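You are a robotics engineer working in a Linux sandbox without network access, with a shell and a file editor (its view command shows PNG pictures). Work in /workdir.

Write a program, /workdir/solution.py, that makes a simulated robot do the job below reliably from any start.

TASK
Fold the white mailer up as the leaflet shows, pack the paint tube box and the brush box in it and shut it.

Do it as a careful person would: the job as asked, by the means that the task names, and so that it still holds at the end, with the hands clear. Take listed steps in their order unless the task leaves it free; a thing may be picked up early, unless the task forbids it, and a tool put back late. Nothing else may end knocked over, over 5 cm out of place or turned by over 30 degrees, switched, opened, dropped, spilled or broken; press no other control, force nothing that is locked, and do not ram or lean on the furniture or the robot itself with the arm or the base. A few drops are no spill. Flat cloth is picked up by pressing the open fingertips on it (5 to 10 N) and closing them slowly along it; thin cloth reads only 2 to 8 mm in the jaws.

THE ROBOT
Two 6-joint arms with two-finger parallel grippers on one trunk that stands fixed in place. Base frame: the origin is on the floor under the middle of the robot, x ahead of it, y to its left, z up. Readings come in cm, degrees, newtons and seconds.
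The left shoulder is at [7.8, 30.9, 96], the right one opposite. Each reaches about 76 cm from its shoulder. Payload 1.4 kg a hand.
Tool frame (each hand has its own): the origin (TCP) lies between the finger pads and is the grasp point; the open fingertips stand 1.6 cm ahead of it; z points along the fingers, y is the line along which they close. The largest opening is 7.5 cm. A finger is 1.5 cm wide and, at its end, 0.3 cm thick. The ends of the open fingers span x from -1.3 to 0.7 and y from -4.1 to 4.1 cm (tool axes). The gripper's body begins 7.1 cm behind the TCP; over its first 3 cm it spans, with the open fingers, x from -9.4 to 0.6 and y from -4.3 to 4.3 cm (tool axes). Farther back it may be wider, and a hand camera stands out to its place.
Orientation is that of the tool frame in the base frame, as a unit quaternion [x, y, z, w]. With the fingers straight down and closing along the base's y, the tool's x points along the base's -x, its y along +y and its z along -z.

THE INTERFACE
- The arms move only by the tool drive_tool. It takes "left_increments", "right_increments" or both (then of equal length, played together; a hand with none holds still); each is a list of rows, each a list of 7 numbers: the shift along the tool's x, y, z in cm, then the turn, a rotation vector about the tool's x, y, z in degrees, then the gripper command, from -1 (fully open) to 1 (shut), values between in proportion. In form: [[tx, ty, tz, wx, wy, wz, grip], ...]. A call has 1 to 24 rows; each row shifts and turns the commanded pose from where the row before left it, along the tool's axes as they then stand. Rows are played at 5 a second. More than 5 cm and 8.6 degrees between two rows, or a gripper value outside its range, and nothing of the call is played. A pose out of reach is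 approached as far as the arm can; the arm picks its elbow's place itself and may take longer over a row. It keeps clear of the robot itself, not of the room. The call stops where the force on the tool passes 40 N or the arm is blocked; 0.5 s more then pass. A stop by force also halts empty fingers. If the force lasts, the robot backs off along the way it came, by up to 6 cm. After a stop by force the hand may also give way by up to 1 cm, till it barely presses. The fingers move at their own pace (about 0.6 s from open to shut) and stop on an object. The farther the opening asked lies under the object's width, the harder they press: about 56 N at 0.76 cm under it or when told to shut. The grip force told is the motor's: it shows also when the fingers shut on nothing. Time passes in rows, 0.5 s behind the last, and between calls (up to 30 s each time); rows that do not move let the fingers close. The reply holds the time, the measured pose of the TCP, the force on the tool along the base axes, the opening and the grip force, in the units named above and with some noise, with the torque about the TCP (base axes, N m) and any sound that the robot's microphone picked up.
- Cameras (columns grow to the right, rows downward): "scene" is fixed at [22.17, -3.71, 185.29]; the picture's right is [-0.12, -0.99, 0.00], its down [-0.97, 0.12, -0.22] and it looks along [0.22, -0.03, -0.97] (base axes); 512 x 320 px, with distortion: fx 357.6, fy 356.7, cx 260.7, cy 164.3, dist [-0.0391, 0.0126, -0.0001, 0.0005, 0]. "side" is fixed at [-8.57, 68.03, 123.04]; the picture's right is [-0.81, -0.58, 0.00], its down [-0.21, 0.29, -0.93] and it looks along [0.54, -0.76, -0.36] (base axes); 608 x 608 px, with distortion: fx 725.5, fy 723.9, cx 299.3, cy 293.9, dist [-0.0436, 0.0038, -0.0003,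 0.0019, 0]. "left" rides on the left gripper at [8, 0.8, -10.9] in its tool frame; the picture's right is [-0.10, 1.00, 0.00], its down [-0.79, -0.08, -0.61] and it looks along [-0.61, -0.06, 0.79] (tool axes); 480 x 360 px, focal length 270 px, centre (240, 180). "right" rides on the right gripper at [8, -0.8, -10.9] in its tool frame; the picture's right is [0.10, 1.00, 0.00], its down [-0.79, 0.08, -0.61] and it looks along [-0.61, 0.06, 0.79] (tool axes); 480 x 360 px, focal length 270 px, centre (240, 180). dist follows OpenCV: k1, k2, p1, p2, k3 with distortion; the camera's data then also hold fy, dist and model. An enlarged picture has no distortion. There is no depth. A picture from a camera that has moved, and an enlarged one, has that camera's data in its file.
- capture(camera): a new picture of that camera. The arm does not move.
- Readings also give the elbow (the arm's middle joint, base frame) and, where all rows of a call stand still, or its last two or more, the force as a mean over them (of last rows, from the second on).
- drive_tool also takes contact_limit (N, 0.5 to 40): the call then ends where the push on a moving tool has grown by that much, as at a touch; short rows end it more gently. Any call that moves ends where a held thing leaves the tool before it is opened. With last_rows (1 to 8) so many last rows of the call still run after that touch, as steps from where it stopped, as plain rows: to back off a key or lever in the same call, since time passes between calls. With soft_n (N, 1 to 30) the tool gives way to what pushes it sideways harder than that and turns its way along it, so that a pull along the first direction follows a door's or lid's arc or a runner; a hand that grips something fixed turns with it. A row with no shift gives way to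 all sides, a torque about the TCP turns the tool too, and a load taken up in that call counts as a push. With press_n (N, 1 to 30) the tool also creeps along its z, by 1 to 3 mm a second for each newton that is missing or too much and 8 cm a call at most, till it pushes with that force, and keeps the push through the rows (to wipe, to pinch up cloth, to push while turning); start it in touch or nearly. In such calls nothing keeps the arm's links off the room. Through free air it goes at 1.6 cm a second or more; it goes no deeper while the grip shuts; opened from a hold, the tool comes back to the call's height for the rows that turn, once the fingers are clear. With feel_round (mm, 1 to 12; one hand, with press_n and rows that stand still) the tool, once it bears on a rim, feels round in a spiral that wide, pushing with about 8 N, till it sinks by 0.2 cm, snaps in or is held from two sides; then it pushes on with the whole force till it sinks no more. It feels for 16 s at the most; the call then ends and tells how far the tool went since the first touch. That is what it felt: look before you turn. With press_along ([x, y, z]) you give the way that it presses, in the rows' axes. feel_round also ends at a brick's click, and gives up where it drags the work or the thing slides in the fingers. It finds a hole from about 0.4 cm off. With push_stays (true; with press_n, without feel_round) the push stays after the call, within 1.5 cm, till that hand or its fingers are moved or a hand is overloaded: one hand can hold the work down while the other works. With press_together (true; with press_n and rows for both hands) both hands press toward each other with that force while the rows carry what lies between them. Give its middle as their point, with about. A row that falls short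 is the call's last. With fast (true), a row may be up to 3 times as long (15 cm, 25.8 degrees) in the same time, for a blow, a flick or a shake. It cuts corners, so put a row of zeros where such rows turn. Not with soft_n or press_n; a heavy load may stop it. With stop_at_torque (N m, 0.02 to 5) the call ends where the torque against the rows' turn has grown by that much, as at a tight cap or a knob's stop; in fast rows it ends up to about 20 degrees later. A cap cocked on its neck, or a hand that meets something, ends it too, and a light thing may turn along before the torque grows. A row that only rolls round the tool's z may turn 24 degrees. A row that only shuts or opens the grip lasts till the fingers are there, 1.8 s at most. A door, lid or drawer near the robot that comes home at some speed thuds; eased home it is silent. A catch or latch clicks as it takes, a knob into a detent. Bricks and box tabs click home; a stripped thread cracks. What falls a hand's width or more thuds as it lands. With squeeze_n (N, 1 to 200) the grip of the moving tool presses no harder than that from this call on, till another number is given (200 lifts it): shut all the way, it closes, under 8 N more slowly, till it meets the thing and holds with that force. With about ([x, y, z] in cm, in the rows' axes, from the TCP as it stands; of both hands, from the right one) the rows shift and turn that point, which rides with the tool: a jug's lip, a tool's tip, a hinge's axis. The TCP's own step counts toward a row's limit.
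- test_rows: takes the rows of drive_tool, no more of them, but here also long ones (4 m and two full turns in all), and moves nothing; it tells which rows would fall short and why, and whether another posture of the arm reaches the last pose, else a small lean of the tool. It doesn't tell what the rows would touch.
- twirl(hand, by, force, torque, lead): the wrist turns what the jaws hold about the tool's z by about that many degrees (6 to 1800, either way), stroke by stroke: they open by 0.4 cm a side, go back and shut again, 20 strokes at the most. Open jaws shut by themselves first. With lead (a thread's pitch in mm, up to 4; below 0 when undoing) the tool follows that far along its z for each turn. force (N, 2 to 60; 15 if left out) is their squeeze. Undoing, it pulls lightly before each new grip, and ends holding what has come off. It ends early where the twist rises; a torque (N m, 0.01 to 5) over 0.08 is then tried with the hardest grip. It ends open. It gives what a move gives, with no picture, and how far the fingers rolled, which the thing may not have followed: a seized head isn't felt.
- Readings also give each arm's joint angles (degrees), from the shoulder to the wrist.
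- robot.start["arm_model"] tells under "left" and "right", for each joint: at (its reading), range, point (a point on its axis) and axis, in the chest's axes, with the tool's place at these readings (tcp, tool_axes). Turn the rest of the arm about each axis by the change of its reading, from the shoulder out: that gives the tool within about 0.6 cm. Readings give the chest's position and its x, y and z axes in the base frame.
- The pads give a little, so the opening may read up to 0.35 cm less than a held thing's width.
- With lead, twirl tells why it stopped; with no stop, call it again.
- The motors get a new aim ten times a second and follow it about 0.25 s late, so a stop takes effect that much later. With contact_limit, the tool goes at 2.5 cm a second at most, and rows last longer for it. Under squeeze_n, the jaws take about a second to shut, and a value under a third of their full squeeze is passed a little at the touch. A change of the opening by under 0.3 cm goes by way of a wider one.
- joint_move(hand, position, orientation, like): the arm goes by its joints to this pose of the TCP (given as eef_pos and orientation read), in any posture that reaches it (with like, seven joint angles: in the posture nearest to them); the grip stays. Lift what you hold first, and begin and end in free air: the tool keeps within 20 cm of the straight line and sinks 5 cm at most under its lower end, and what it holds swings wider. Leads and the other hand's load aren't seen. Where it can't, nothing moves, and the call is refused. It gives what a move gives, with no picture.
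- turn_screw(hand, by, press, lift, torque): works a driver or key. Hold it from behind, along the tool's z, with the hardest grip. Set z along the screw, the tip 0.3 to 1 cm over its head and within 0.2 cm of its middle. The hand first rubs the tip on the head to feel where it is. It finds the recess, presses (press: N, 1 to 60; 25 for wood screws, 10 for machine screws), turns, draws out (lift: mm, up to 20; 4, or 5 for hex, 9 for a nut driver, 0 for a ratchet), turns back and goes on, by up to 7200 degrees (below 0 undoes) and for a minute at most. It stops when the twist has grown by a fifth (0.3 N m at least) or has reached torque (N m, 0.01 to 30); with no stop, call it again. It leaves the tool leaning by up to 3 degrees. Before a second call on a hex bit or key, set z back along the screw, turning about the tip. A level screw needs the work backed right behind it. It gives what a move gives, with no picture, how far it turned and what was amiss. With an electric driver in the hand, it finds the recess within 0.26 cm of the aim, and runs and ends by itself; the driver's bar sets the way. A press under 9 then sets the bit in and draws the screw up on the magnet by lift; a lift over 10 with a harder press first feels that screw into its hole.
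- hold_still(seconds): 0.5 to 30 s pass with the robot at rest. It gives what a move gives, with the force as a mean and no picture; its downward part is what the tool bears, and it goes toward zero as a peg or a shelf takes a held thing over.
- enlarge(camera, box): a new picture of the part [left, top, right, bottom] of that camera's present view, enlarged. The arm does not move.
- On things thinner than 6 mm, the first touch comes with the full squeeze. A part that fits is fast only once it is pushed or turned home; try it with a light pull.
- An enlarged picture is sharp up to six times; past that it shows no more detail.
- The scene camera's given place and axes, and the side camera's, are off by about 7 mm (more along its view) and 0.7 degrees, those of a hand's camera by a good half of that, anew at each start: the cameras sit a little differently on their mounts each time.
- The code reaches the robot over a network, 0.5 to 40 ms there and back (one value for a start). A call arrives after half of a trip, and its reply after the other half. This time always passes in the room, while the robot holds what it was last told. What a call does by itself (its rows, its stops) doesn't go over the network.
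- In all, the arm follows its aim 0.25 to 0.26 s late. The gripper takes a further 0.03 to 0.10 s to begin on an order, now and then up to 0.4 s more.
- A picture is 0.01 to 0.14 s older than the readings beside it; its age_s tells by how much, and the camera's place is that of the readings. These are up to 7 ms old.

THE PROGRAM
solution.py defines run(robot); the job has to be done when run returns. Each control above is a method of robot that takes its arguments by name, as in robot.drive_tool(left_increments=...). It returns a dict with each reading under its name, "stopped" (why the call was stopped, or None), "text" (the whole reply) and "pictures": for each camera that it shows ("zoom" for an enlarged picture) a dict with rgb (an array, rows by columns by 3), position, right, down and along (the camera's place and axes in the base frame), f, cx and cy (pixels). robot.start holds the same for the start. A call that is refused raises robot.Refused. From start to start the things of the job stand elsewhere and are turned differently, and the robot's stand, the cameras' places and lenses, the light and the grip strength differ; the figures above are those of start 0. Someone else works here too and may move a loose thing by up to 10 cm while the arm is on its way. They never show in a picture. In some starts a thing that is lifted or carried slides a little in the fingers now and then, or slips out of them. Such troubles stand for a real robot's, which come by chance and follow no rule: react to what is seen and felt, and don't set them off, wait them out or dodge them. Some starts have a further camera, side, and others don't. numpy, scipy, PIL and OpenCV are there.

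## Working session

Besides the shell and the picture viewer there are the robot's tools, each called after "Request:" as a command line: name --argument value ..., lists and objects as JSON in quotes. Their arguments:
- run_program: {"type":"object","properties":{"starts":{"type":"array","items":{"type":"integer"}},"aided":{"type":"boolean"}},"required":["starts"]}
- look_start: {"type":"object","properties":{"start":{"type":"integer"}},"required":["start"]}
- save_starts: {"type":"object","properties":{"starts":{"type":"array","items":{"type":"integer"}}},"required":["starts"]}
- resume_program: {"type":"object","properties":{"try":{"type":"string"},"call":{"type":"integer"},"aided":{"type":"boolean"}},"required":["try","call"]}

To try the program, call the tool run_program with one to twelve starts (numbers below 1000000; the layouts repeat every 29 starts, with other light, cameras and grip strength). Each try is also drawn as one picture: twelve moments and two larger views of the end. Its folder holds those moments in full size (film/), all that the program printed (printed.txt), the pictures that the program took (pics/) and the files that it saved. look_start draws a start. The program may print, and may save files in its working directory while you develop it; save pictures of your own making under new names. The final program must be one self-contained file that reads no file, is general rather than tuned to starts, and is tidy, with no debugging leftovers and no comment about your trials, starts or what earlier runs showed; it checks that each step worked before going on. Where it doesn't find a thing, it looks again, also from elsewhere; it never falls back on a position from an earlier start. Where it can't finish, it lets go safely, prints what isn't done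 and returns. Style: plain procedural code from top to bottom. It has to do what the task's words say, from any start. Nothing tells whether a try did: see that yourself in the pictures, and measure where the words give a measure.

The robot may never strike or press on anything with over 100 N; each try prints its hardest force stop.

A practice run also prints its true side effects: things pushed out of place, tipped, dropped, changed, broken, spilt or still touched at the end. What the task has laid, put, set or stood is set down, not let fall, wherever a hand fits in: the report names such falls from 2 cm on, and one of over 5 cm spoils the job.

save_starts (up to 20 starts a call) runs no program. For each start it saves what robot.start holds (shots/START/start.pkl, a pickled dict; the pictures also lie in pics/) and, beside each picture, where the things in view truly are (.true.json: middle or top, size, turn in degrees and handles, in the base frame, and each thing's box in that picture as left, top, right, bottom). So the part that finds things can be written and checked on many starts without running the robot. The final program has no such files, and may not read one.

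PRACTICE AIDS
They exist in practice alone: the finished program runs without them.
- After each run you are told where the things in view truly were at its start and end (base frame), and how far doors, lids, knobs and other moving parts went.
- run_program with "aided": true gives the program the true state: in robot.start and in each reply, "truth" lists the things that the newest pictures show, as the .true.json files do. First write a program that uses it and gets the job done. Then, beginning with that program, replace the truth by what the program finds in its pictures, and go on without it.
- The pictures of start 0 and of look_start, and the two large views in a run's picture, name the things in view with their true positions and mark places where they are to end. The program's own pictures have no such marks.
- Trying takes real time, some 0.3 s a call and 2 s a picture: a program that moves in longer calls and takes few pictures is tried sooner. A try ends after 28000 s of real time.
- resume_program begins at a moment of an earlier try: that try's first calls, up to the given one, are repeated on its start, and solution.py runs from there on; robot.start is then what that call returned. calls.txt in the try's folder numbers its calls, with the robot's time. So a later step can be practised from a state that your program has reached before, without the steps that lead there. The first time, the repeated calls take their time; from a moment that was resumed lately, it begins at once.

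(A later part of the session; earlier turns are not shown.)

```bash
cd /workdir && cat src/s6.py
```

```text
def about(t,point,turn,shift=Z3):
    o,Rb=S['box']; c=o+Rb@np.array(point,float); Q=rot(Rb@np.array(turn,float)); return (c+Q@(t[0]-c)+Rb@np.array(shift,float),Q@t[1],*t[2:])
def by(t,*shift): return about(t,Z3,Z3,shift)
def back_off(t,d,g=None): return (t[0]-d*t[1][:,2],t[1],t[2] if g is None else gap(g),Z3)
def polar(side,r,a,v,off=0):
    a=np.radians(a); return np.array([side*(4.4+r*np.cos(a)+off*np.sin(a)),v,.15+r*np.sin(a)-off*np.cos(a)])
def axes(panel,**ang): return place({**S['ang'],**ang})[panel][0].T
def on(panel,u,v,off=0,**ang):
    R,t=place({**S['ang'],**ang})[panel]; return R@[u,v,off]+t
def retake(h):
    p,R=tob(*now(h)); q,Q=S['grip']; d=np.arctan2(np.cross(Q[:,1],R[:,1])[2],Q[:2,1]@R[:2,1])
    S['grip']=(np.array([q[0] if q[2]>8 else p[0],p[1],q[2]]),rot([0,0,np.degrees(d)])@Q)
def sides():
    s=S['s']; return s,HANDS[::s][0],HANDS[::s][1]
def key(name,h): return name+h[0].upper()
def flank(s,lean,fwd): return ori(-90*s,lean,180)@rot([0,-fwd,0])
def plane(t,a,lean,flip=1):
    l=np.radians(lean); t,a=np.array(t,float),np.array(a,float); return frame(-np.sin(l)*t-np.cos(l)*a,x=flip*(np.cos(l)*t-np.sin(l)*a))
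def upw(side,a): a=np.radians(a); return np.array([side*np.cos(a),0,np.sin(a)])
def tangent(side,a,T=1): a=np.radians(a); return T*np.array([-side*np.sin(a),0,np.cos(a)])
def carry(x,y,yaw): S['box']=(np.array([x,y,74.]),rot([0,0,yaw]))
def wait(t): S['last']=S['robot'].hold_still(seconds=t); S['n']+=1
def jaws(h): return S['last'][h+'_finger_gap']
ITEMS={R_:('paint tube box',4.),L_:('brush box',3.)}
def item_pose(h,xy,az,lean,g,z=0): return (np.array([*xy,74+ITEMS[h][1]-2.2+z]),ori(az,lean,az+180),g,Z3)
def pick(tag,lean=None):
    T={}
    for h in HANDS:
        xy,az=find_item(h,'first') if tag=='park' else S['item'][h]
        S[h]['lean']=lean or next((a for a in range(18,50,3) if min(room(h,*item_pose(h,xy,az,a,0,z)[:2]) for z in (0,8))>2),45)
        T[h]=item_pose(h,xy,az,S[h]['lean'],gap(5),7)
    go(**T,step=3.5,turn=8,squeeze_n=200)
    T={h:(*find_item(h,tag),S[h]['lean']) for h in HANDS}
    go(**{h:[item_pose(h,*T[h],gap(4),3.5),item_pose(h,*T[h],gap(4))] for h in T},n=3)
    go(**{h:(None,None,1) for h in T},n=5,squeeze_n=25)
    go(**{h:item_pose(h,*T[h],1,2 if tag=='park' else 9) for h in T}); print('picked',[jaws(h) for h in HANDS])
def park():
    pick('park'); x0,y0=S['home'][:2]
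    T={h:(np.array([np.clip(x0+14,50,54),y]),0,S[h]['lean']) for h,y in ((L_,max(y0+34,35)),(R_,-36))}
    go(**{h:[item_pose(h,*T[h],1,2),item_pose(h,*T[h],1,.3)] for h in T},step=3); go(**{h:item_pose(h,*T[h],1) for h in T},n=3)
    go(**{h:(None,None,gap(4)) for h in T},n=3,squeeze_n=200); go(**{h:item_pose(h,*T[h],gap(4),8) for h in T}); S['item']={h:T[h][:2] for h in T}
    for h in HANDS: print('parked',find_item(h,'parked'))
def pad(s,v,w,lean=8,fwd=-3,yaw=15,F=Z3,g=3,U=2.6,grip=None):
    R=rot([0,0,-s*yaw])@ori(-90*s,lean,180)@rot([0,-fwd,0]); return B(np.array([U,v*s,w])-s*R[:,1]*g/2+.6*R[:,0],R,gap(g) if grip is None else grip,F)
def scoop():
    ease=lambda h,*T:min(4,*(room(h,*t[:2]) for t in T)); low=.02
    S['s']=max((1,-1),key=lambda s:ease(HANDS[::s][0],pad(s,19.5,4),pad(s,19,0),pad(s,18.5,1.8,8,30),pad(s,14.8,.6,50,30,0))+.01*s*(S['home'][1]-2)); s,A,Bk=sides()
    fwd={A:-3,Bk:max(range(-15,31,3),key=lambda f:ease(Bk,pad(-s,19.5,4,fwd=f),pad(-s,19,0,fwd=f))-.001*abs(f+3))}
    pads=lambda v,w,inward=0,down=0:{h:pad(t,v,w+.021*max(0,fwd[h]),fwd=fwd[h],F=[0,-inward*t,-down]) for h,t in SIDE.items()}; print('scoop side',s,fwd)
    for k in range(4):
        go(**pads(19.5,4),step=3.5,turn=8); measure('flat')
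        go(**pads(19.3,.6)); go(**pads(19.1,low),step=.3,n=2); go(**pads(19.1,low,0,1.5),n=2); show('down')
        go(**pads(18.55,low,2.5,1),n=4); show('in')
        go(**{A:[pad(s,18.45,1.8,F=[0,-2.5*s,0]),pad(s,18.45,1.8,8,30,15,F=[0,-2.5*s,0]),pad(s,18.45,1.8,50,30,0,F=[0,-2.5*s,0])]},step=.6,turn=8)
        go(**{A:[pad(s,16,1.2,50,30,0,F=[0,-s,0]),pad(s,14.8,.6,50,30,0,F=[0,-s,0])]},step=.6)
        go(**{A:[pad(s,14.8,.6,50,30,0,g=g) for g in (2.4,1.8,1.2,.6)]+[pad(s,14.8,.6,50,30,0,g=.3,grip=1)]},n=2,hold=2); show('scooped',[A])
        go(**{Bk:[pads(19.5,2)[Bk],easy(Bk,pads(16,8)[Bk])]})
        if jaws(A)>.1 or S.get('dry'): break
        go(**{A:[pad(s,14.8,1.5,50,30,0),pad(s,17,6,50,30,0)]}); print('TEXT','SCOOP MISSED')
    else: raise RuntimeError('scoop')
    measure('held',**{key('inner',A):22,key('top',A):16}); S['grip']=tob(*now(A))
def held(g=1): return B(*S['grip'],g,Z3)
def crease():
    s,A,Bk=sides(); x0=S['home'][0]
    carry(max(29.8,min(x0-2,max(38,x0-7.5))),2*s,0); go(**{A:by(held(),0,0,.2)})
    path=[about(held(),[4.4,0,0],[0,b,0],[0,0,-.3*b/45]) for b in np.linspace(0,45,5)]
    go(**{A:path},hold=8); go(**{A:path[::-1],Bk:B([-1.8,-7*s,8],ori(90*s,40,-90*s),gap(4),Z3)}); measure('down','back',back=11)
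    go(**{Bk:[B([-1.8,-6*s,3]),B([-1.8,-6*s,.8])]}); go(**{Bk:B([-1.8,-6*s,.25],F=[0,0,-10])},n=4)
    t=by(held(gap(3)),0,0,.5); go(**{A:t},n=3); go(**{A:[by(t,0,5.5*s,.3),by(t,0,6*s,6)]}); S['ang'].update({key('inner',A):11,key('top',A):5})
def lifter(s,a,r,v,g,lean=50,fwd=0,T=0,drop=0,grip=None):
    z=flank(s,lean,fwd)[:,2]; R=frame(z,y=-s*tangent(1,a))
    off=.15+(6.73-v)*.83*np.cos(np.radians(a))+drop
    return B(polar(1,r,a,v*s,off)-s*R[:,1]*g/2,R,gap(g) if grip is None else grip,tangent(1,a,T))
def lid_up():
    s,A,Bk=sides(); S['ang']['back']=14
    at=lambda a,g,T=0,drop=0:lifter(s,a,14.7,5.3,g,50,15*max(0,1-(a-10)/40),T,drop)
    for k in range(3):
        a=S['ang']['back']-4; go(**{A:by(at(a,5),0,7*s,6)}); measure('free','back'); a=max(10,S['ang']['back']-4)
        go(**{A:[by(at(a,5,0,.3),0,5*s,0),at(a,5,0,.3)]})
        go(**{A:[at(b,max(3,5-.07*(b-a)),1.5) for b in np.linspace(a,88,10)]})
        go(**{A:[lifter(s,90,13,4,3,52,0,1.5),lifter(s,90,11.2,1.5,3,55,0,1.5)]},step=.7)
        go(**{A:[lifter(s,90,11.2,1.5,g,55,0,1.5) for g in (2,1)]+[lifter(s,90,11.2,1.5,.3,55,0,1.5,0,1)]},n=2,hold=2); show('gripped',[A])
        if jaws(A)>.1 or S.get('dry'): break
        go(**{A:[lifter(s,60,11.2,1.5,1,55),lifter(s,40,12,14,1,55)]}); S['ang']['back']=42; print('TEXT','LID MISSED')
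    else: raise RuntimeError('lid')
    S['grip']=(np.array([4.4,tipb(A)[1],tipb(A)[2]]),tob(*S[A]['aim'])[1])
    if S['box'][0][0]<36:
        go(**{A:lid_at(62,62)}); go(**{Bk:B([-1.8,-6*s,1.6],F=Z3)},n=3); carry(36.5,2*s,0)
        go(**{A:lid_at(62,62,z=.3),Bk:B([-1.8,-6*s,1.6])},step=1.5); go(**{A:lid_at(62,62),Bk:B([-1.8,-6*s,.25],F=[0,0,-10])},n=5); go(**{A:lid_at(90,90,[-1.5,0,0])})
    S['holder']=A; measure('gripped',back=88)
def lid_at(wall,lid,F=Z3,z=0):
    t=about(B(*S['grip'],1,F),[4.4,0,5.02],[0,90-lid,0]); return by(t,*(polar(1,4.87,wall,0)-[4.4,0,5.02-z]))
def hold_down(wall=88,lid=88,N=14,side=0): return lid_at(wall,lid,[-N*np.cos(np.radians(wall)),-side*S['s'],-N])
def regrip():
    s,A,Bk=sides(); t=(*now(A),gap(3.5),Z3)
    for k in range(3):
        go(**{A:(None,None,None,Z3)},n=2)
        if jaws(A)>.1 or S.get('dry'): go(**{A:t},n=3)
        else: go(**{A:[back_off(t,7,0),back_off(t,7,6)]}); print('TEXT','LID LOST')
        S['holder']=None; measure('regrip','back','lid'); l=np.clip(S['ang']['back']+S['ang']['lid'],70,105); w=S['ang']['back']
        S['grip']=(np.array([4.4,1.5*s,11.2]),tob(*lifter(s,90,11.2,1.5,0,55)[:2])[1]); t=lid_at(w,l)
        go(**{A:(*t[:2],None,Z3)},n=3); go(**{A:[(*t[:2],gap(1.5),Z3),t]},n=2,hold=1); S['holder']=A
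        if jaws(A)>.1 or S.get('dry'): return
    raise RuntimeError('regrip')
def slid():
    A=sides()[1]; d=tipb(A)[2]-tob(S[A]['aim'][0])[2]
    if (jaws(A)<.1 or abs(d)>.8) and not S.get('dry'): print('TEXT','SLID',d,jaws(A)); return True
def station(s): carry(max(np.clip(S['home'][0]+8,38.5,42),S['home'][0]-5.5),9*s,10*s)
def zfold():
    s,A,Bk=sides()
    go(**{A:lid_at(90,90,[-2,0,-7])},n=3); go(**{Bk:[B([-1.8,-6*s,1],F=Z3),B([-3,-12*s,8]),B([-2,-20*s,14],ori(90*s,40,-90*s),-1)]})
    for a,l in ((110,105),(130,120),(150,128),(168,130)):
        go(**{A:lid_at(a,l,tangent(1,a,3+(a-110)*.06)-(6-(a-110)*.08)*upw(1,a))},n=5)
    go(**{A:(None,None,None,S[A]['F']+[0,0,-2.5])},n=3); show('fold',[A]); wait(30); look('fold',A)
    go(**{A:[lid_at(130,110),lid_at(95,92)]},n=3); go(**{A:lid_at(90,90,z=1.5)})
    station(s); go(**{A:[lid_at(90,90,z=1.5),lid_at(88,88)],Bk:B([-2,-18*s,11],ori(90*s,42,-90*s))}); S['ang'].update(back=85,lid=0); regrip()
def front_at(s,a,g,off=0,r=3,grip=None):
    return B(polar(-1,r,a,3*s)+off*tangent(-1,a),plane([0,s,0],upw(-1,a),42),gap(g) if grip is None else grip,Z3)
def front():
    s,A,Bk=sides(); s=-s
    for k in range(4):
        w=np.clip(S['ang']['back']-5,70,84); l=w-6
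        t=front_at(s,45,6,1.5); go(**{A:[lid_at(88,88),lid_at(w,l,z=3.3)],Bk:[by(t,0,14*s,8),by(t,0,12*s,.5)]})
        go(**{Bk:t},step=1.3); look('entered',Bk)
        go(**{A:[lid_at(w,l,z=z) for z in (2,1,0)]+[hold_down(N=3)],Bk:[front_at(s,45,5,1),front_at(s,45,3.5,.4),front_at(s,45,1.5),front_at(s,45,.3,grip=1)]},n=3,hold=3); show('front')
        if not slid() and (jaws(Bk)>.1 or S.get('dry')): break
        t=front_at(s,45,4); go(**{Bk:[t,by(t,-1,12*s,1),by(t,0,14*s,8)]}); print('TEXT','FRONT MISSED'); regrip()
    else: raise RuntimeError('front')
    go(**{A:hold_down(),Bk:[front_at(s,a,.3,grip=1) for a in (55,65,75,85,95,100)]})
    go(**{Bk:[front_at(s,75,.3,grip=1),front_at(s,65,3),front_at(s,65,3,0,8)]},n=3); measure('creased','front','back',front=41,back=82)
def shove(s,a,T=0):
    p=polar(-1,4.87,a,3*s,.5)-1.1*upw(-1,78) if a<78 else polar(-1,3.9,a,3*s,.4)
    return B(p,plane([0,s,0],upw(-1,78),32),1,tangent(-1,max(a-8,85),T))
def over():
    s,A,Bk=sides(); s=-s; a=S['ang']['front']; t=shove(s,a); T=4
    go(**{A:hold_down(),Bk:[by(t,-1.2,0,4),by(t,-1.2,0,0)]})
    go(**{Bk:[shove(s,a,3) for a in np.linspace(a,90,4)]},n=2); aim=90; trail=''
    for k in range(12):
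        p=tipb(Bk); a=np.degrees(np.arctan2(p[2]-.15,-4.4-p[0]))%360+6; T=np.clip(T+.1*(aim-a),2,12); trail+='(%.0f r%.1f T%.0f)'%(a,np.hypot(p[2]-.15,p[0]+4.4),T)
        if a>143 or T>9.5: break
        aim=min(a+15,154); go(**{Bk:shove(s,aim,T)},n=2)
    print(trail); wait(10); look('over',A)
    go(**{Bk:[shove(s,130,3),shove(s,100,1),shove(s,70),by(shove(s,70),0,3*s,5)]},n=3); measure('front','front','back',front=86,back=88,fearL=-10,fearR=-10)
def wrap(h,o,t,n,a,lean,flip,push=1.2,lead=0,low=0,r=2.6,pinch=2):
    o,t,n,a=[np.array(x,float) for x in (o,t,n,a)]; R=plane(t,a,lean,flip)
    def P(T,N,g,f=0,fade=0,back=0,grip=None): return B(o+T*t+(N-g/2)*n-back*R[:,2]-fade*low*a,rot(np.cross(n,a)*lead*fade)@R,gap(g) if grip is None else grip,f*unit(T*n-N*t))
    go(**{h:[P(r,-2,0,0,1,6),P(r,-2,0,0,1)]},turn=8)
    go(**{h:[P(T,N,0,push,1) for T,N in ((r,-.3),(.9*r,.43*r),(.6*r,.78*r))]},n=2)
    go(**{h:[P(1.3,2.2,.55*min(j,8),push,max(0,1-j/8),0,gap(.55*(j-1))) for j in range(1,10)]})
    for T,N in ((1.3,2.2),(.4,2.5),(-.8,2.5)):
        if T<1: go(**{h:P(T,N,4.4,push)},n=3)
        push=np.clip(push+servo(h,a,.4,2)@unit(T*n-N*t),.5,4.5)
    look('w1',h); go(**{h:[P(-1.7,2.4,3.2,.6*push),P(-2.6,2.3,2.6)]},n=2); look('w2',h)
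    go(**{h:[P(-2.6,1.4,1.9),P(-2.6,.6,.9),P(-2.6,.45,.6,grip=1)]},n=2,hold=pinch); show('pinched',[h]); look('w3',h)
    ok=jaws(h)>.33 or S.get('dry')
    go(**{h:[P(-2.6,1.4,2),P(-2.6,2.4,4),P(1,2.6,4.4),P(3,2.6,4.4,0,0,5)]},n=2)
    return ok
def ear(h,side):
    s=SIDE[h]; name=key('fear' if side<0 else 'bear',h)
    for k in range(3):
        wall=S['ang']['front' if side<0 else 'back']
        ok=wrap(h,polar(side,2.5,wall,8*s),[0,s,0],tangent(side,wall),upw(side,wall),*((48,1,1.6,18,1,2.9) if side<0 else (42,-1,1.1)))
        measure(name,name,'front','back',**{name:92 if ok else 20})
        if S['ang'][name]>75: return
        print('TEXT','EAR MISSED')
    raise RuntimeError('ear')
def fear():
    s,A,Bk=sides(); go(**{A:hold_down()}); ear(Bk,-1)
def bear():
    s,A,Bk=sides(); go(**{A:hold_down(88,84),Bk:[B([-2,-18*s,12]),B([2,-18*s,10],flank(-s,45,0))]},turn=8); S['ang']['back']=88; ear(Bk,1)
def roller(s,v,w,lean,g,F=Z3,grip=None,fwd=39,u=.2):
    R=flank(s,lean,fwd); return B(np.array([u,v*s,w])+s*R[:,1]*g/2,R,gap(g) if grip is None else grip,F)
def roll(h):
    s=SIDE[h]; tilt=-3 if S['grip'][0][2]>8 else 0; arc=lambda a,r=8.3:(8.3+r*np.cos(np.radians(a))+.45*np.sin(np.radians(a)),.15+r*np.sin(np.radians(a))-.45*np.cos(np.radians(a)))
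    go(**{h:[roller(s,*arc(a),l,0,fwd=f) for a,l,f in ((15,50,15),(30,48,20),(45,42,26),(60,35,33),(75,25,38),(90,18,39))]},n=2)
    go(**{h:[roller(s,v,w,l,g,F) for v,w,l,g,F in ((7.4,8.1,18,2,[0,-2*s,0]),(5.8,7.3,18,4,[0,-1.5*s,-1]),(4.7,5.6,18,5.1,[0,0,-2]))]},n=3)
    go(**{h:[roller(s,4.6,4,12,4.9,[0,0,-2.5]),roller(s,5.1,2.3,0,4.1,[0,.5*s,-1])]},n=3)
    for k,(squeeze,push) in enumerate(((8,10),(8,14),(5,10),(12,18),(8,14),(4,10))):
        r=go(**{h:[roller(s,6.3,2.3,tilt,2.5),roller(s,7.1,2.4,tilt/3,1.5),roller(s,7.5,2.5,2,.95,grip=1)]},n=3,hold=2,squeeze_n=200); show('pinched',[h])
        if jaws(h)<1.15 and 'click' not in r:
            o,Rb=S['box']; S['box']=(o+Rb@[0,tipb(h)[1]-7.95*s,0],Rb); retake(S['holder'])
            r=go(**{h:[roller(s,7.5,1.5,0,.95,[0,0,-push],grip=1)]},n=4,hold=2,squeeze_n=squeeze); show('dragged',[h])
        w=tipb(h)[2]; r+=go(**{h:roller(s,7.5,min(w,2.5),0,.95,grip=1)},n=3)
        if 'click' in r or S.get('dry'): break
        look('unclicked',h); print('TEXT','NO CLICK',jaws(h))
        r=go(**{h:[roller(s,6.9,w,0,1.9),roller(s,6.3,2.3,tilt,3)]},n=3,hold=10,squeeze_n=200); look('opened',h)
        if 'click' in r: break
    else: raise RuntimeError('click')
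    S['ang'].update({key('outer',h):90,key('top',h):82,key('inner',h):98,key('fear',h):90,key('bear',h):90})
def side(raised,lowered):
    s,A,Bk=sides(); s=-s; under=lambda v,w=.7:roller(s,v,w,50,0,fwd=15)
    go(**{A:raised,Bk:[under(20.5,8),under(20.5)]},turn=8)
    go(**{Bk:under(16.6)},step=1); go(**{A:lowered()[0]},hold=1)
    if slid() and S['grip'][0][2]>8: regrip()
    go(**{A:lowered()[-1]},n=3); measure('under','front','back',**{key('outer',Bk):5,key('top',Bk):5,key('inner',Bk):8 if S['ang'].get(key('inner',Bk)) else 4}); go(**{A:lowered()[-1]},n=2)
    roll(Bk)
def side1(): side([lid_at(88,88),lid_at(80,76,z=2.2)],lambda:[hold_down(88,88,3),hold_down(89,88,16,1)])
def wall_at(z=0,N=0,side=0): return by(B(*S['grip'],1,[0,-side*S['s'],-N]),0,0,z)
def swap():
    s,A,Bk=sides()
    go(**{Bk:[roller(-s,7.1,2,0,1.8),roller(-s,7.1,1.8,2,1.8,fwd=48,u=1.3),roller(-s,7.5,1.8,3,.95,grip=1,fwd=48,u=1.3)]},n=3,hold=4,squeeze_n=30)
    t=lid_at(88,88); go(**{A:t},n=2); go(**{A:(None,None,gap(3))},n=2); go(**{A:[back_off(t,10,3),B([-2,19*s,12],plane([0,s,0],[0,0,1],48))]}); S['holder']=None; measure('swapped','front','back')
    S['s']=-s; s,A,Bk=sides(); S['grip']=(tipb(A),tob(*S[A]['aim'])[1]); S['holder']=A
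    go(**{A:wall_at(1.2)}); station(s); go(**{A:[wall_at(1.2),wall_at(0,8)],Bk:B([-2,-19*s,12])}); measure('station2')
def ears2():
    s,A,Bk=sides(); ear(Bk,-1); go(**{Bk:[B([-2,-18*s,12]),B([2,-18*s,10],flank(-s,45,0))]},turn=8); ear(Bk,1)
def side2(): side(wall_at(2.2),lambda:[wall_at(0,3),wall_at(0,13,1.5)])
def pack():
    s,A,Bk=sides()
    go(**{Bk:[roller(-s,7.1,1.8,0,1.8),roller(-s,7.1,8,0,1.8),roller(-s,20,12,15,3)]},n=3,squeeze_n=200)
    go(**{A:wall_at(1)}); carry(max(40,S['home'][0]-6),0,0); go(**{A:[wall_at(1),wall_at(0,1)]}); t=wall_at(); t=(*t[:2],gap(1.9),Z3)
    S['holder']=None; go(**{A:t},n=3,squeeze_n=200); go(**{A:[by(t,0,0,7),roller(s,20,12,15,3)]}); measure('tray')
    pick('pack',24)
    for h,u,tilt in ((L_,1.5,8),(R_,-1.2,0)):
        s=SIDE[h]; w=ITEMS[h][1]-2.2+.3
        at=lambda v,z,g=1,F=Z3:B([u-np.sin(np.radians(tilt))*(w+z)*.5,v*s,w+z],rot([0,-tilt,0])@ori(-90*s,24,90*s),g,F)
        go(**{h:[at(18,9),at(0,7)]},step=3,turn=8); measure('carried'+h[0])
        go(**{h:[at(0,6),at(0,.6)]},step=1.5); go(**{h:at(0,0,1,[0,0,-1.5])},n=3); show('set',[h])
        go(**{h:at(0,.1,gap(2))},n=4,squeeze_n=200); go(**{h:[at(0,7,gap(2)),at(16,9,gap(3))]},step=2)
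    measure('packed'); print([(t['name'],tob(np.array(t['centre'])),t.get('tilt')) for t in S['tr'] if t['name'].endswith('box')])
def top_grip(h,g,F=Z3,grip=None):
    s=SIDE[h]; return B(on('lid',16.3,1*s),plane([0,s,0],axes('lid')[0],32),gap(g) if grip is None else grip,F)
def bend(h,o,t,n,a,r=2.6):
    R=plane(t,a,65); t=np.array(t,float)
    def P(b,f=0,back=0): b=np.radians(b); m=np.cos(b)*n-np.sin(b)*t; return B(o+r*(np.cos(b)*t+np.sin(b)*n)-.35*m-back*R[:,2],R,1,f*m)
    go(**{h:[P(-35,0,6),P(-35)]},turn=8); go(**{h:[P(b,.04*b) for b in (0,25,50,75,98)]},n=2); servo(h,a,.3,1,2); look('bent',h)
    go(**{h:[P(60),P(30),P(30,0,5)]},n=2)
def wings():
    S['ang']['lid']=3
    for h,other in ((R_,L_),(L_,R_)):
        s=SIDE[h]; name=key('wing',h); ready=B([5,17*s,14],plane([0,s,0],[0,0,1],62),1,Z3)
        go(**{other:[by(top_grip(other,5),0,-8*s,8),back_off(top_grip(other,5),7)],h:ready},turn=8); measure('lid','lid','back')
        go(**{other:top_grip(other,5)}); go(**{other:[top_grip(other,2),top_grip(other,.3,Z3,1)]},n=3,hold=1)
        go(**{other:top_grip(other,.3,[0,1.5*s,-11],1)},n=2); show('top',[other])
        for k in range(3):
            measure('held','lid','back',name); along,across,normal=axes('lid')
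            bend(h,on('lid',14.2,7.27*s),[0,s,0],normal,along); measure(name,name,'lid',**{name:50})
            if S['ang'][name]>38: break
            print('TEXT','WING MISSED')
        else: raise RuntimeError('wing')
        go(**{other:top_grip(other,.3,Z3,1)},n=2)
        if h==L_: carry(max(42,S['home'][0]-6),10,-10); go(**{h:rim(h,1.9,9,9),other:top_grip(other,.3,Z3,1)},step=1)
        go(**{other:[top_grip(other,4),back_off(top_grip(other,4),8)]},n=3)
def rim(h,g,out=0,up=0,N=0,grip=None):
    s=SIDE[h]; return roller(s,7.95-g/2+out,3.2+up,12,g,[0,0,-N],grip,42,-1)
def tuck_grip(h,lid,tuck,g=None,N=0):
    s=SIDE[h]; return B(on('tuck',20,1*s,lid=lid,tuck=tuck),plane([0,s,0],axes('tuck',lid=lid,tuck=tuck)[0],42),1 if g is None else gap(g),[0,0,-N])
def tuck():
    A,Bk=L_,R_
    go(**{A:rim(A,2.4,.5,5),Bk:back_off(tuck_grip(Bk,3,0,5),5)},turn=8); measure('rim','lid','back','wingL','wingR')
    l=S['ang']['lid']; go(**{A:[rim(A,2.4,.2,2),rim(A,2.4,.2),rim(A,1,0,0,0,1)],Bk:tuck_grip(Bk,l,0,5)},n=3,hold=3,squeeze_n=30); show('rim',[A])
    go(**{A:rim(A,1,0,0,5,1)},n=2); go(**{Bk:[tuck_grip(Bk,l,0,2),tuck_grip(Bk,l,0)]},n=3,hold=1,squeeze_n=200); show('tuck',[Bk])
    go(**{Bk:[tuck_grip(Bk,l,t,None,N) for l,t,N in ((-5,25,1),(-12,50,3),(-20,75,4),(-26,106,5))]},n=2,hold=2); show('bent',[Bk]); look('bent',A)
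    go(**{Bk:[tuck_grip(Bk,-8,75,None,2),tuck_grip(Bk,14,52),tuck_grip(Bk,4,54)]},n=3); t=tuck_grip(Bk,4,54,3)
    go(**{Bk:[t,back_off(t,6),by(back_off(t,6),0,-3,3)]},n=3); measure('bent','lid','tuck',lid=4,tuck=54)
    go(**{A:rim(A,1,0,.5,0,1)},n=2); carry(max(41,S['home'][0]-6),0,0); go(**{A:[rim(A,1,0,.5,0,1),rim(A,1,0,0,0,1)],Bk:B([0,-15,12],flank(-1,40,10),1)},step=1.5)
    go(**{A:rim(A,2.2,.2)},n=3,squeeze_n=200); go(**{A:[rim(A,2.2,.2,3.5),B([-2,14,10],flank(1,40,10),1)]})
def wing_tips(lid,a,N=0,down=0,out=0):
    T={}
    for h,s in SIDE.items():
        R=flank(s,40,10); name=key('wing',h); p=on(name,15.5,9.7*s,-.15,**{'lid':lid,name:a})
        T[h]=B(p+[0,(.25+out)*s,0],R,1,[0,-N*s,-down])
    return T
def series(T): return {h:[t[h] for t in T] for h in T[0]}
def wings_in():
    for k in range(3):
        measure('wings','lid','back','wingL','wingR','tuck'); l=S['ang']['lid']; a=min(S['ang']['wingL'],S['ang']['wingR'])
        go(**series([wing_tips(l,a,0,0,3),wing_tips(l,a,0,0,.8)]))
        go(**series([wing_tips(l,b,N) for b,N in ((70,2),(85,3.7),(100,5))]),n=2); show('squeezed'); look('squeezed',*HANDS)
        S['ang']['back']=90
        go(**series([wing_tips(b,100,5,.025*b) for b in np.linspace(l,55,7)[1:]]),n=2,hold=2); show('entered'); look('entered',*HANDS)
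        go(**series([wing_tips(55,90,1),wing_tips(50,90,0,0,2),wing_tips(35,90,0,0,5)]),n=2); measure('in','lid','back','wingL','wingR','tuck',lid=48,wingL=89,wingR=89)
        if S['ang']['lid']>33 and min(S['ang']['wingL'],S['ang']['wingR'])>82: return
        print('TEXT','WINGS OUT')
    raise RuntimeError('wings in')
def astride(h,p,b,g,F=Z3,lean=50):
    b=np.radians(b); R=plane([0,SIDE[h],0],[-np.sin(b),0,np.cos(b)],lean)
    return B(np.array(p,float)+g/2*np.array([np.cos(b),0,np.sin(b)])-.6*R[:,0],R,gap(g) if g else 1,F)
def close():
    A,Bk=L_,R_; l0,t0=S['ang']['lid'],S['ang']['tuck']; r=2.7; hinge=on('back',9.3,0); extra=0
    face=lambda l,t:on('tuck',17.8+r,0,-.15,lid=l,tuck=t)
    stop=lambda off=0,F=0,z=0:astride(A,hinge+[.4+off,0,z-.9],-18,0,[-F,0,0],45)
    def push(l,t,more=0):
        c=face(l,t); a=c-on('lid',17.8,0,lid=l); b=c-hinge
        F=np.linalg.solve([[-a[2],a[0]],[-b[2],b[0]]],[min(.41*(t-t0),.215*t),min(.43*(l-l0)+3,.23*l)+more]); F=np.array([F[0],0,F[1]])-extra*unit(b)
        return {A:stop(0,F[0]),Bk:astride(Bk,c,38,3.4,F)}
    def reach():
        t=S[Bk]['aim'][0]; c=face(*state)+S['box'][1].T@(now(Bk)[0]-t); return np.linalg.norm((c-hinge-[(S['box'][1].T@(now(A)[0]-S[A]['aim'][0]))[0],0,0])[::2])-np.linalg.norm(face(*state)-hinge)
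    t=astride(Bk,face(l0,t0-20),38,3.4)
    go(**{A:[by(stop(2),0,6,6),stop(2,0,1),stop(.8)],Bk:[by(t,0,-6,4),t,t]},turn=8); go(**{A:stop(0,0)},n=2)
    l=l0+3; state=(l,113)
    go(**series([push(l,t) for t in np.linspace(t0,113,6)]),n=2)
    for k in range(4):
        e=reach(); print('reach',e,extra); look('folded',*HANDS)
        if abs(e)<.12 or k==3: break
        extra=np.clip(extra+3*e,-3,4); go(**push(*state),n=2)
    show('folded')
    for l in (60,67,75):
        go(**push(l,113,6),n=3); state=(l,113); print('reach',reach()); look('closing',*HANDS)
    show('inserted'); top=lambda l:on('lid',15.2,0,-.15,lid=l)
    press=lambda l,b,g,F:astride(Bk,top(l)-g*np.array([np.cos(np.radians(b)),0,np.sin(np.radians(b))]),b,g,F)
    go(**{A:stop(0,4),Bk:press(77,24,3.8,[4,0,-4])},n=3); go(**{A:stop(0,0),Bk:press(80,10,4.8,[0,0,-6])},n=3); look('handed',*HANDS)
    go(**{Bk:press(91,10,4.8,[0,0,-9])},n=4,hold=2); show('closed'); measure('closed','lid','front','back',lid=90,tuck=90)
    go(**{A:stop(0,4),Bk:press(91,12,3,[4,0,-7])},n=4,hold=2); show('squared'); look('squared',*HANDS); wait(10)
    go(**{A:stop(0,0),Bk:press(91,10,4.8,[0,0,-3])},n=4); go(**{A:[stop(1.5),by(stop(2),0,8,8)],Bk:[by(press(90,10,4.8,Z3),0,0,2),by(press(90,10,4.8,Z3),0,-10,8)]},n=3)
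    measure('shut','lid','front','back'); wait(30); look('end','scene',*HANDS)
STAGES=[start,park,scoop,crease,lid_up,zfold,front,over,fear,bear,side1,swap,ears2,side2,pack,wings,tuck,wings_in,close]
```

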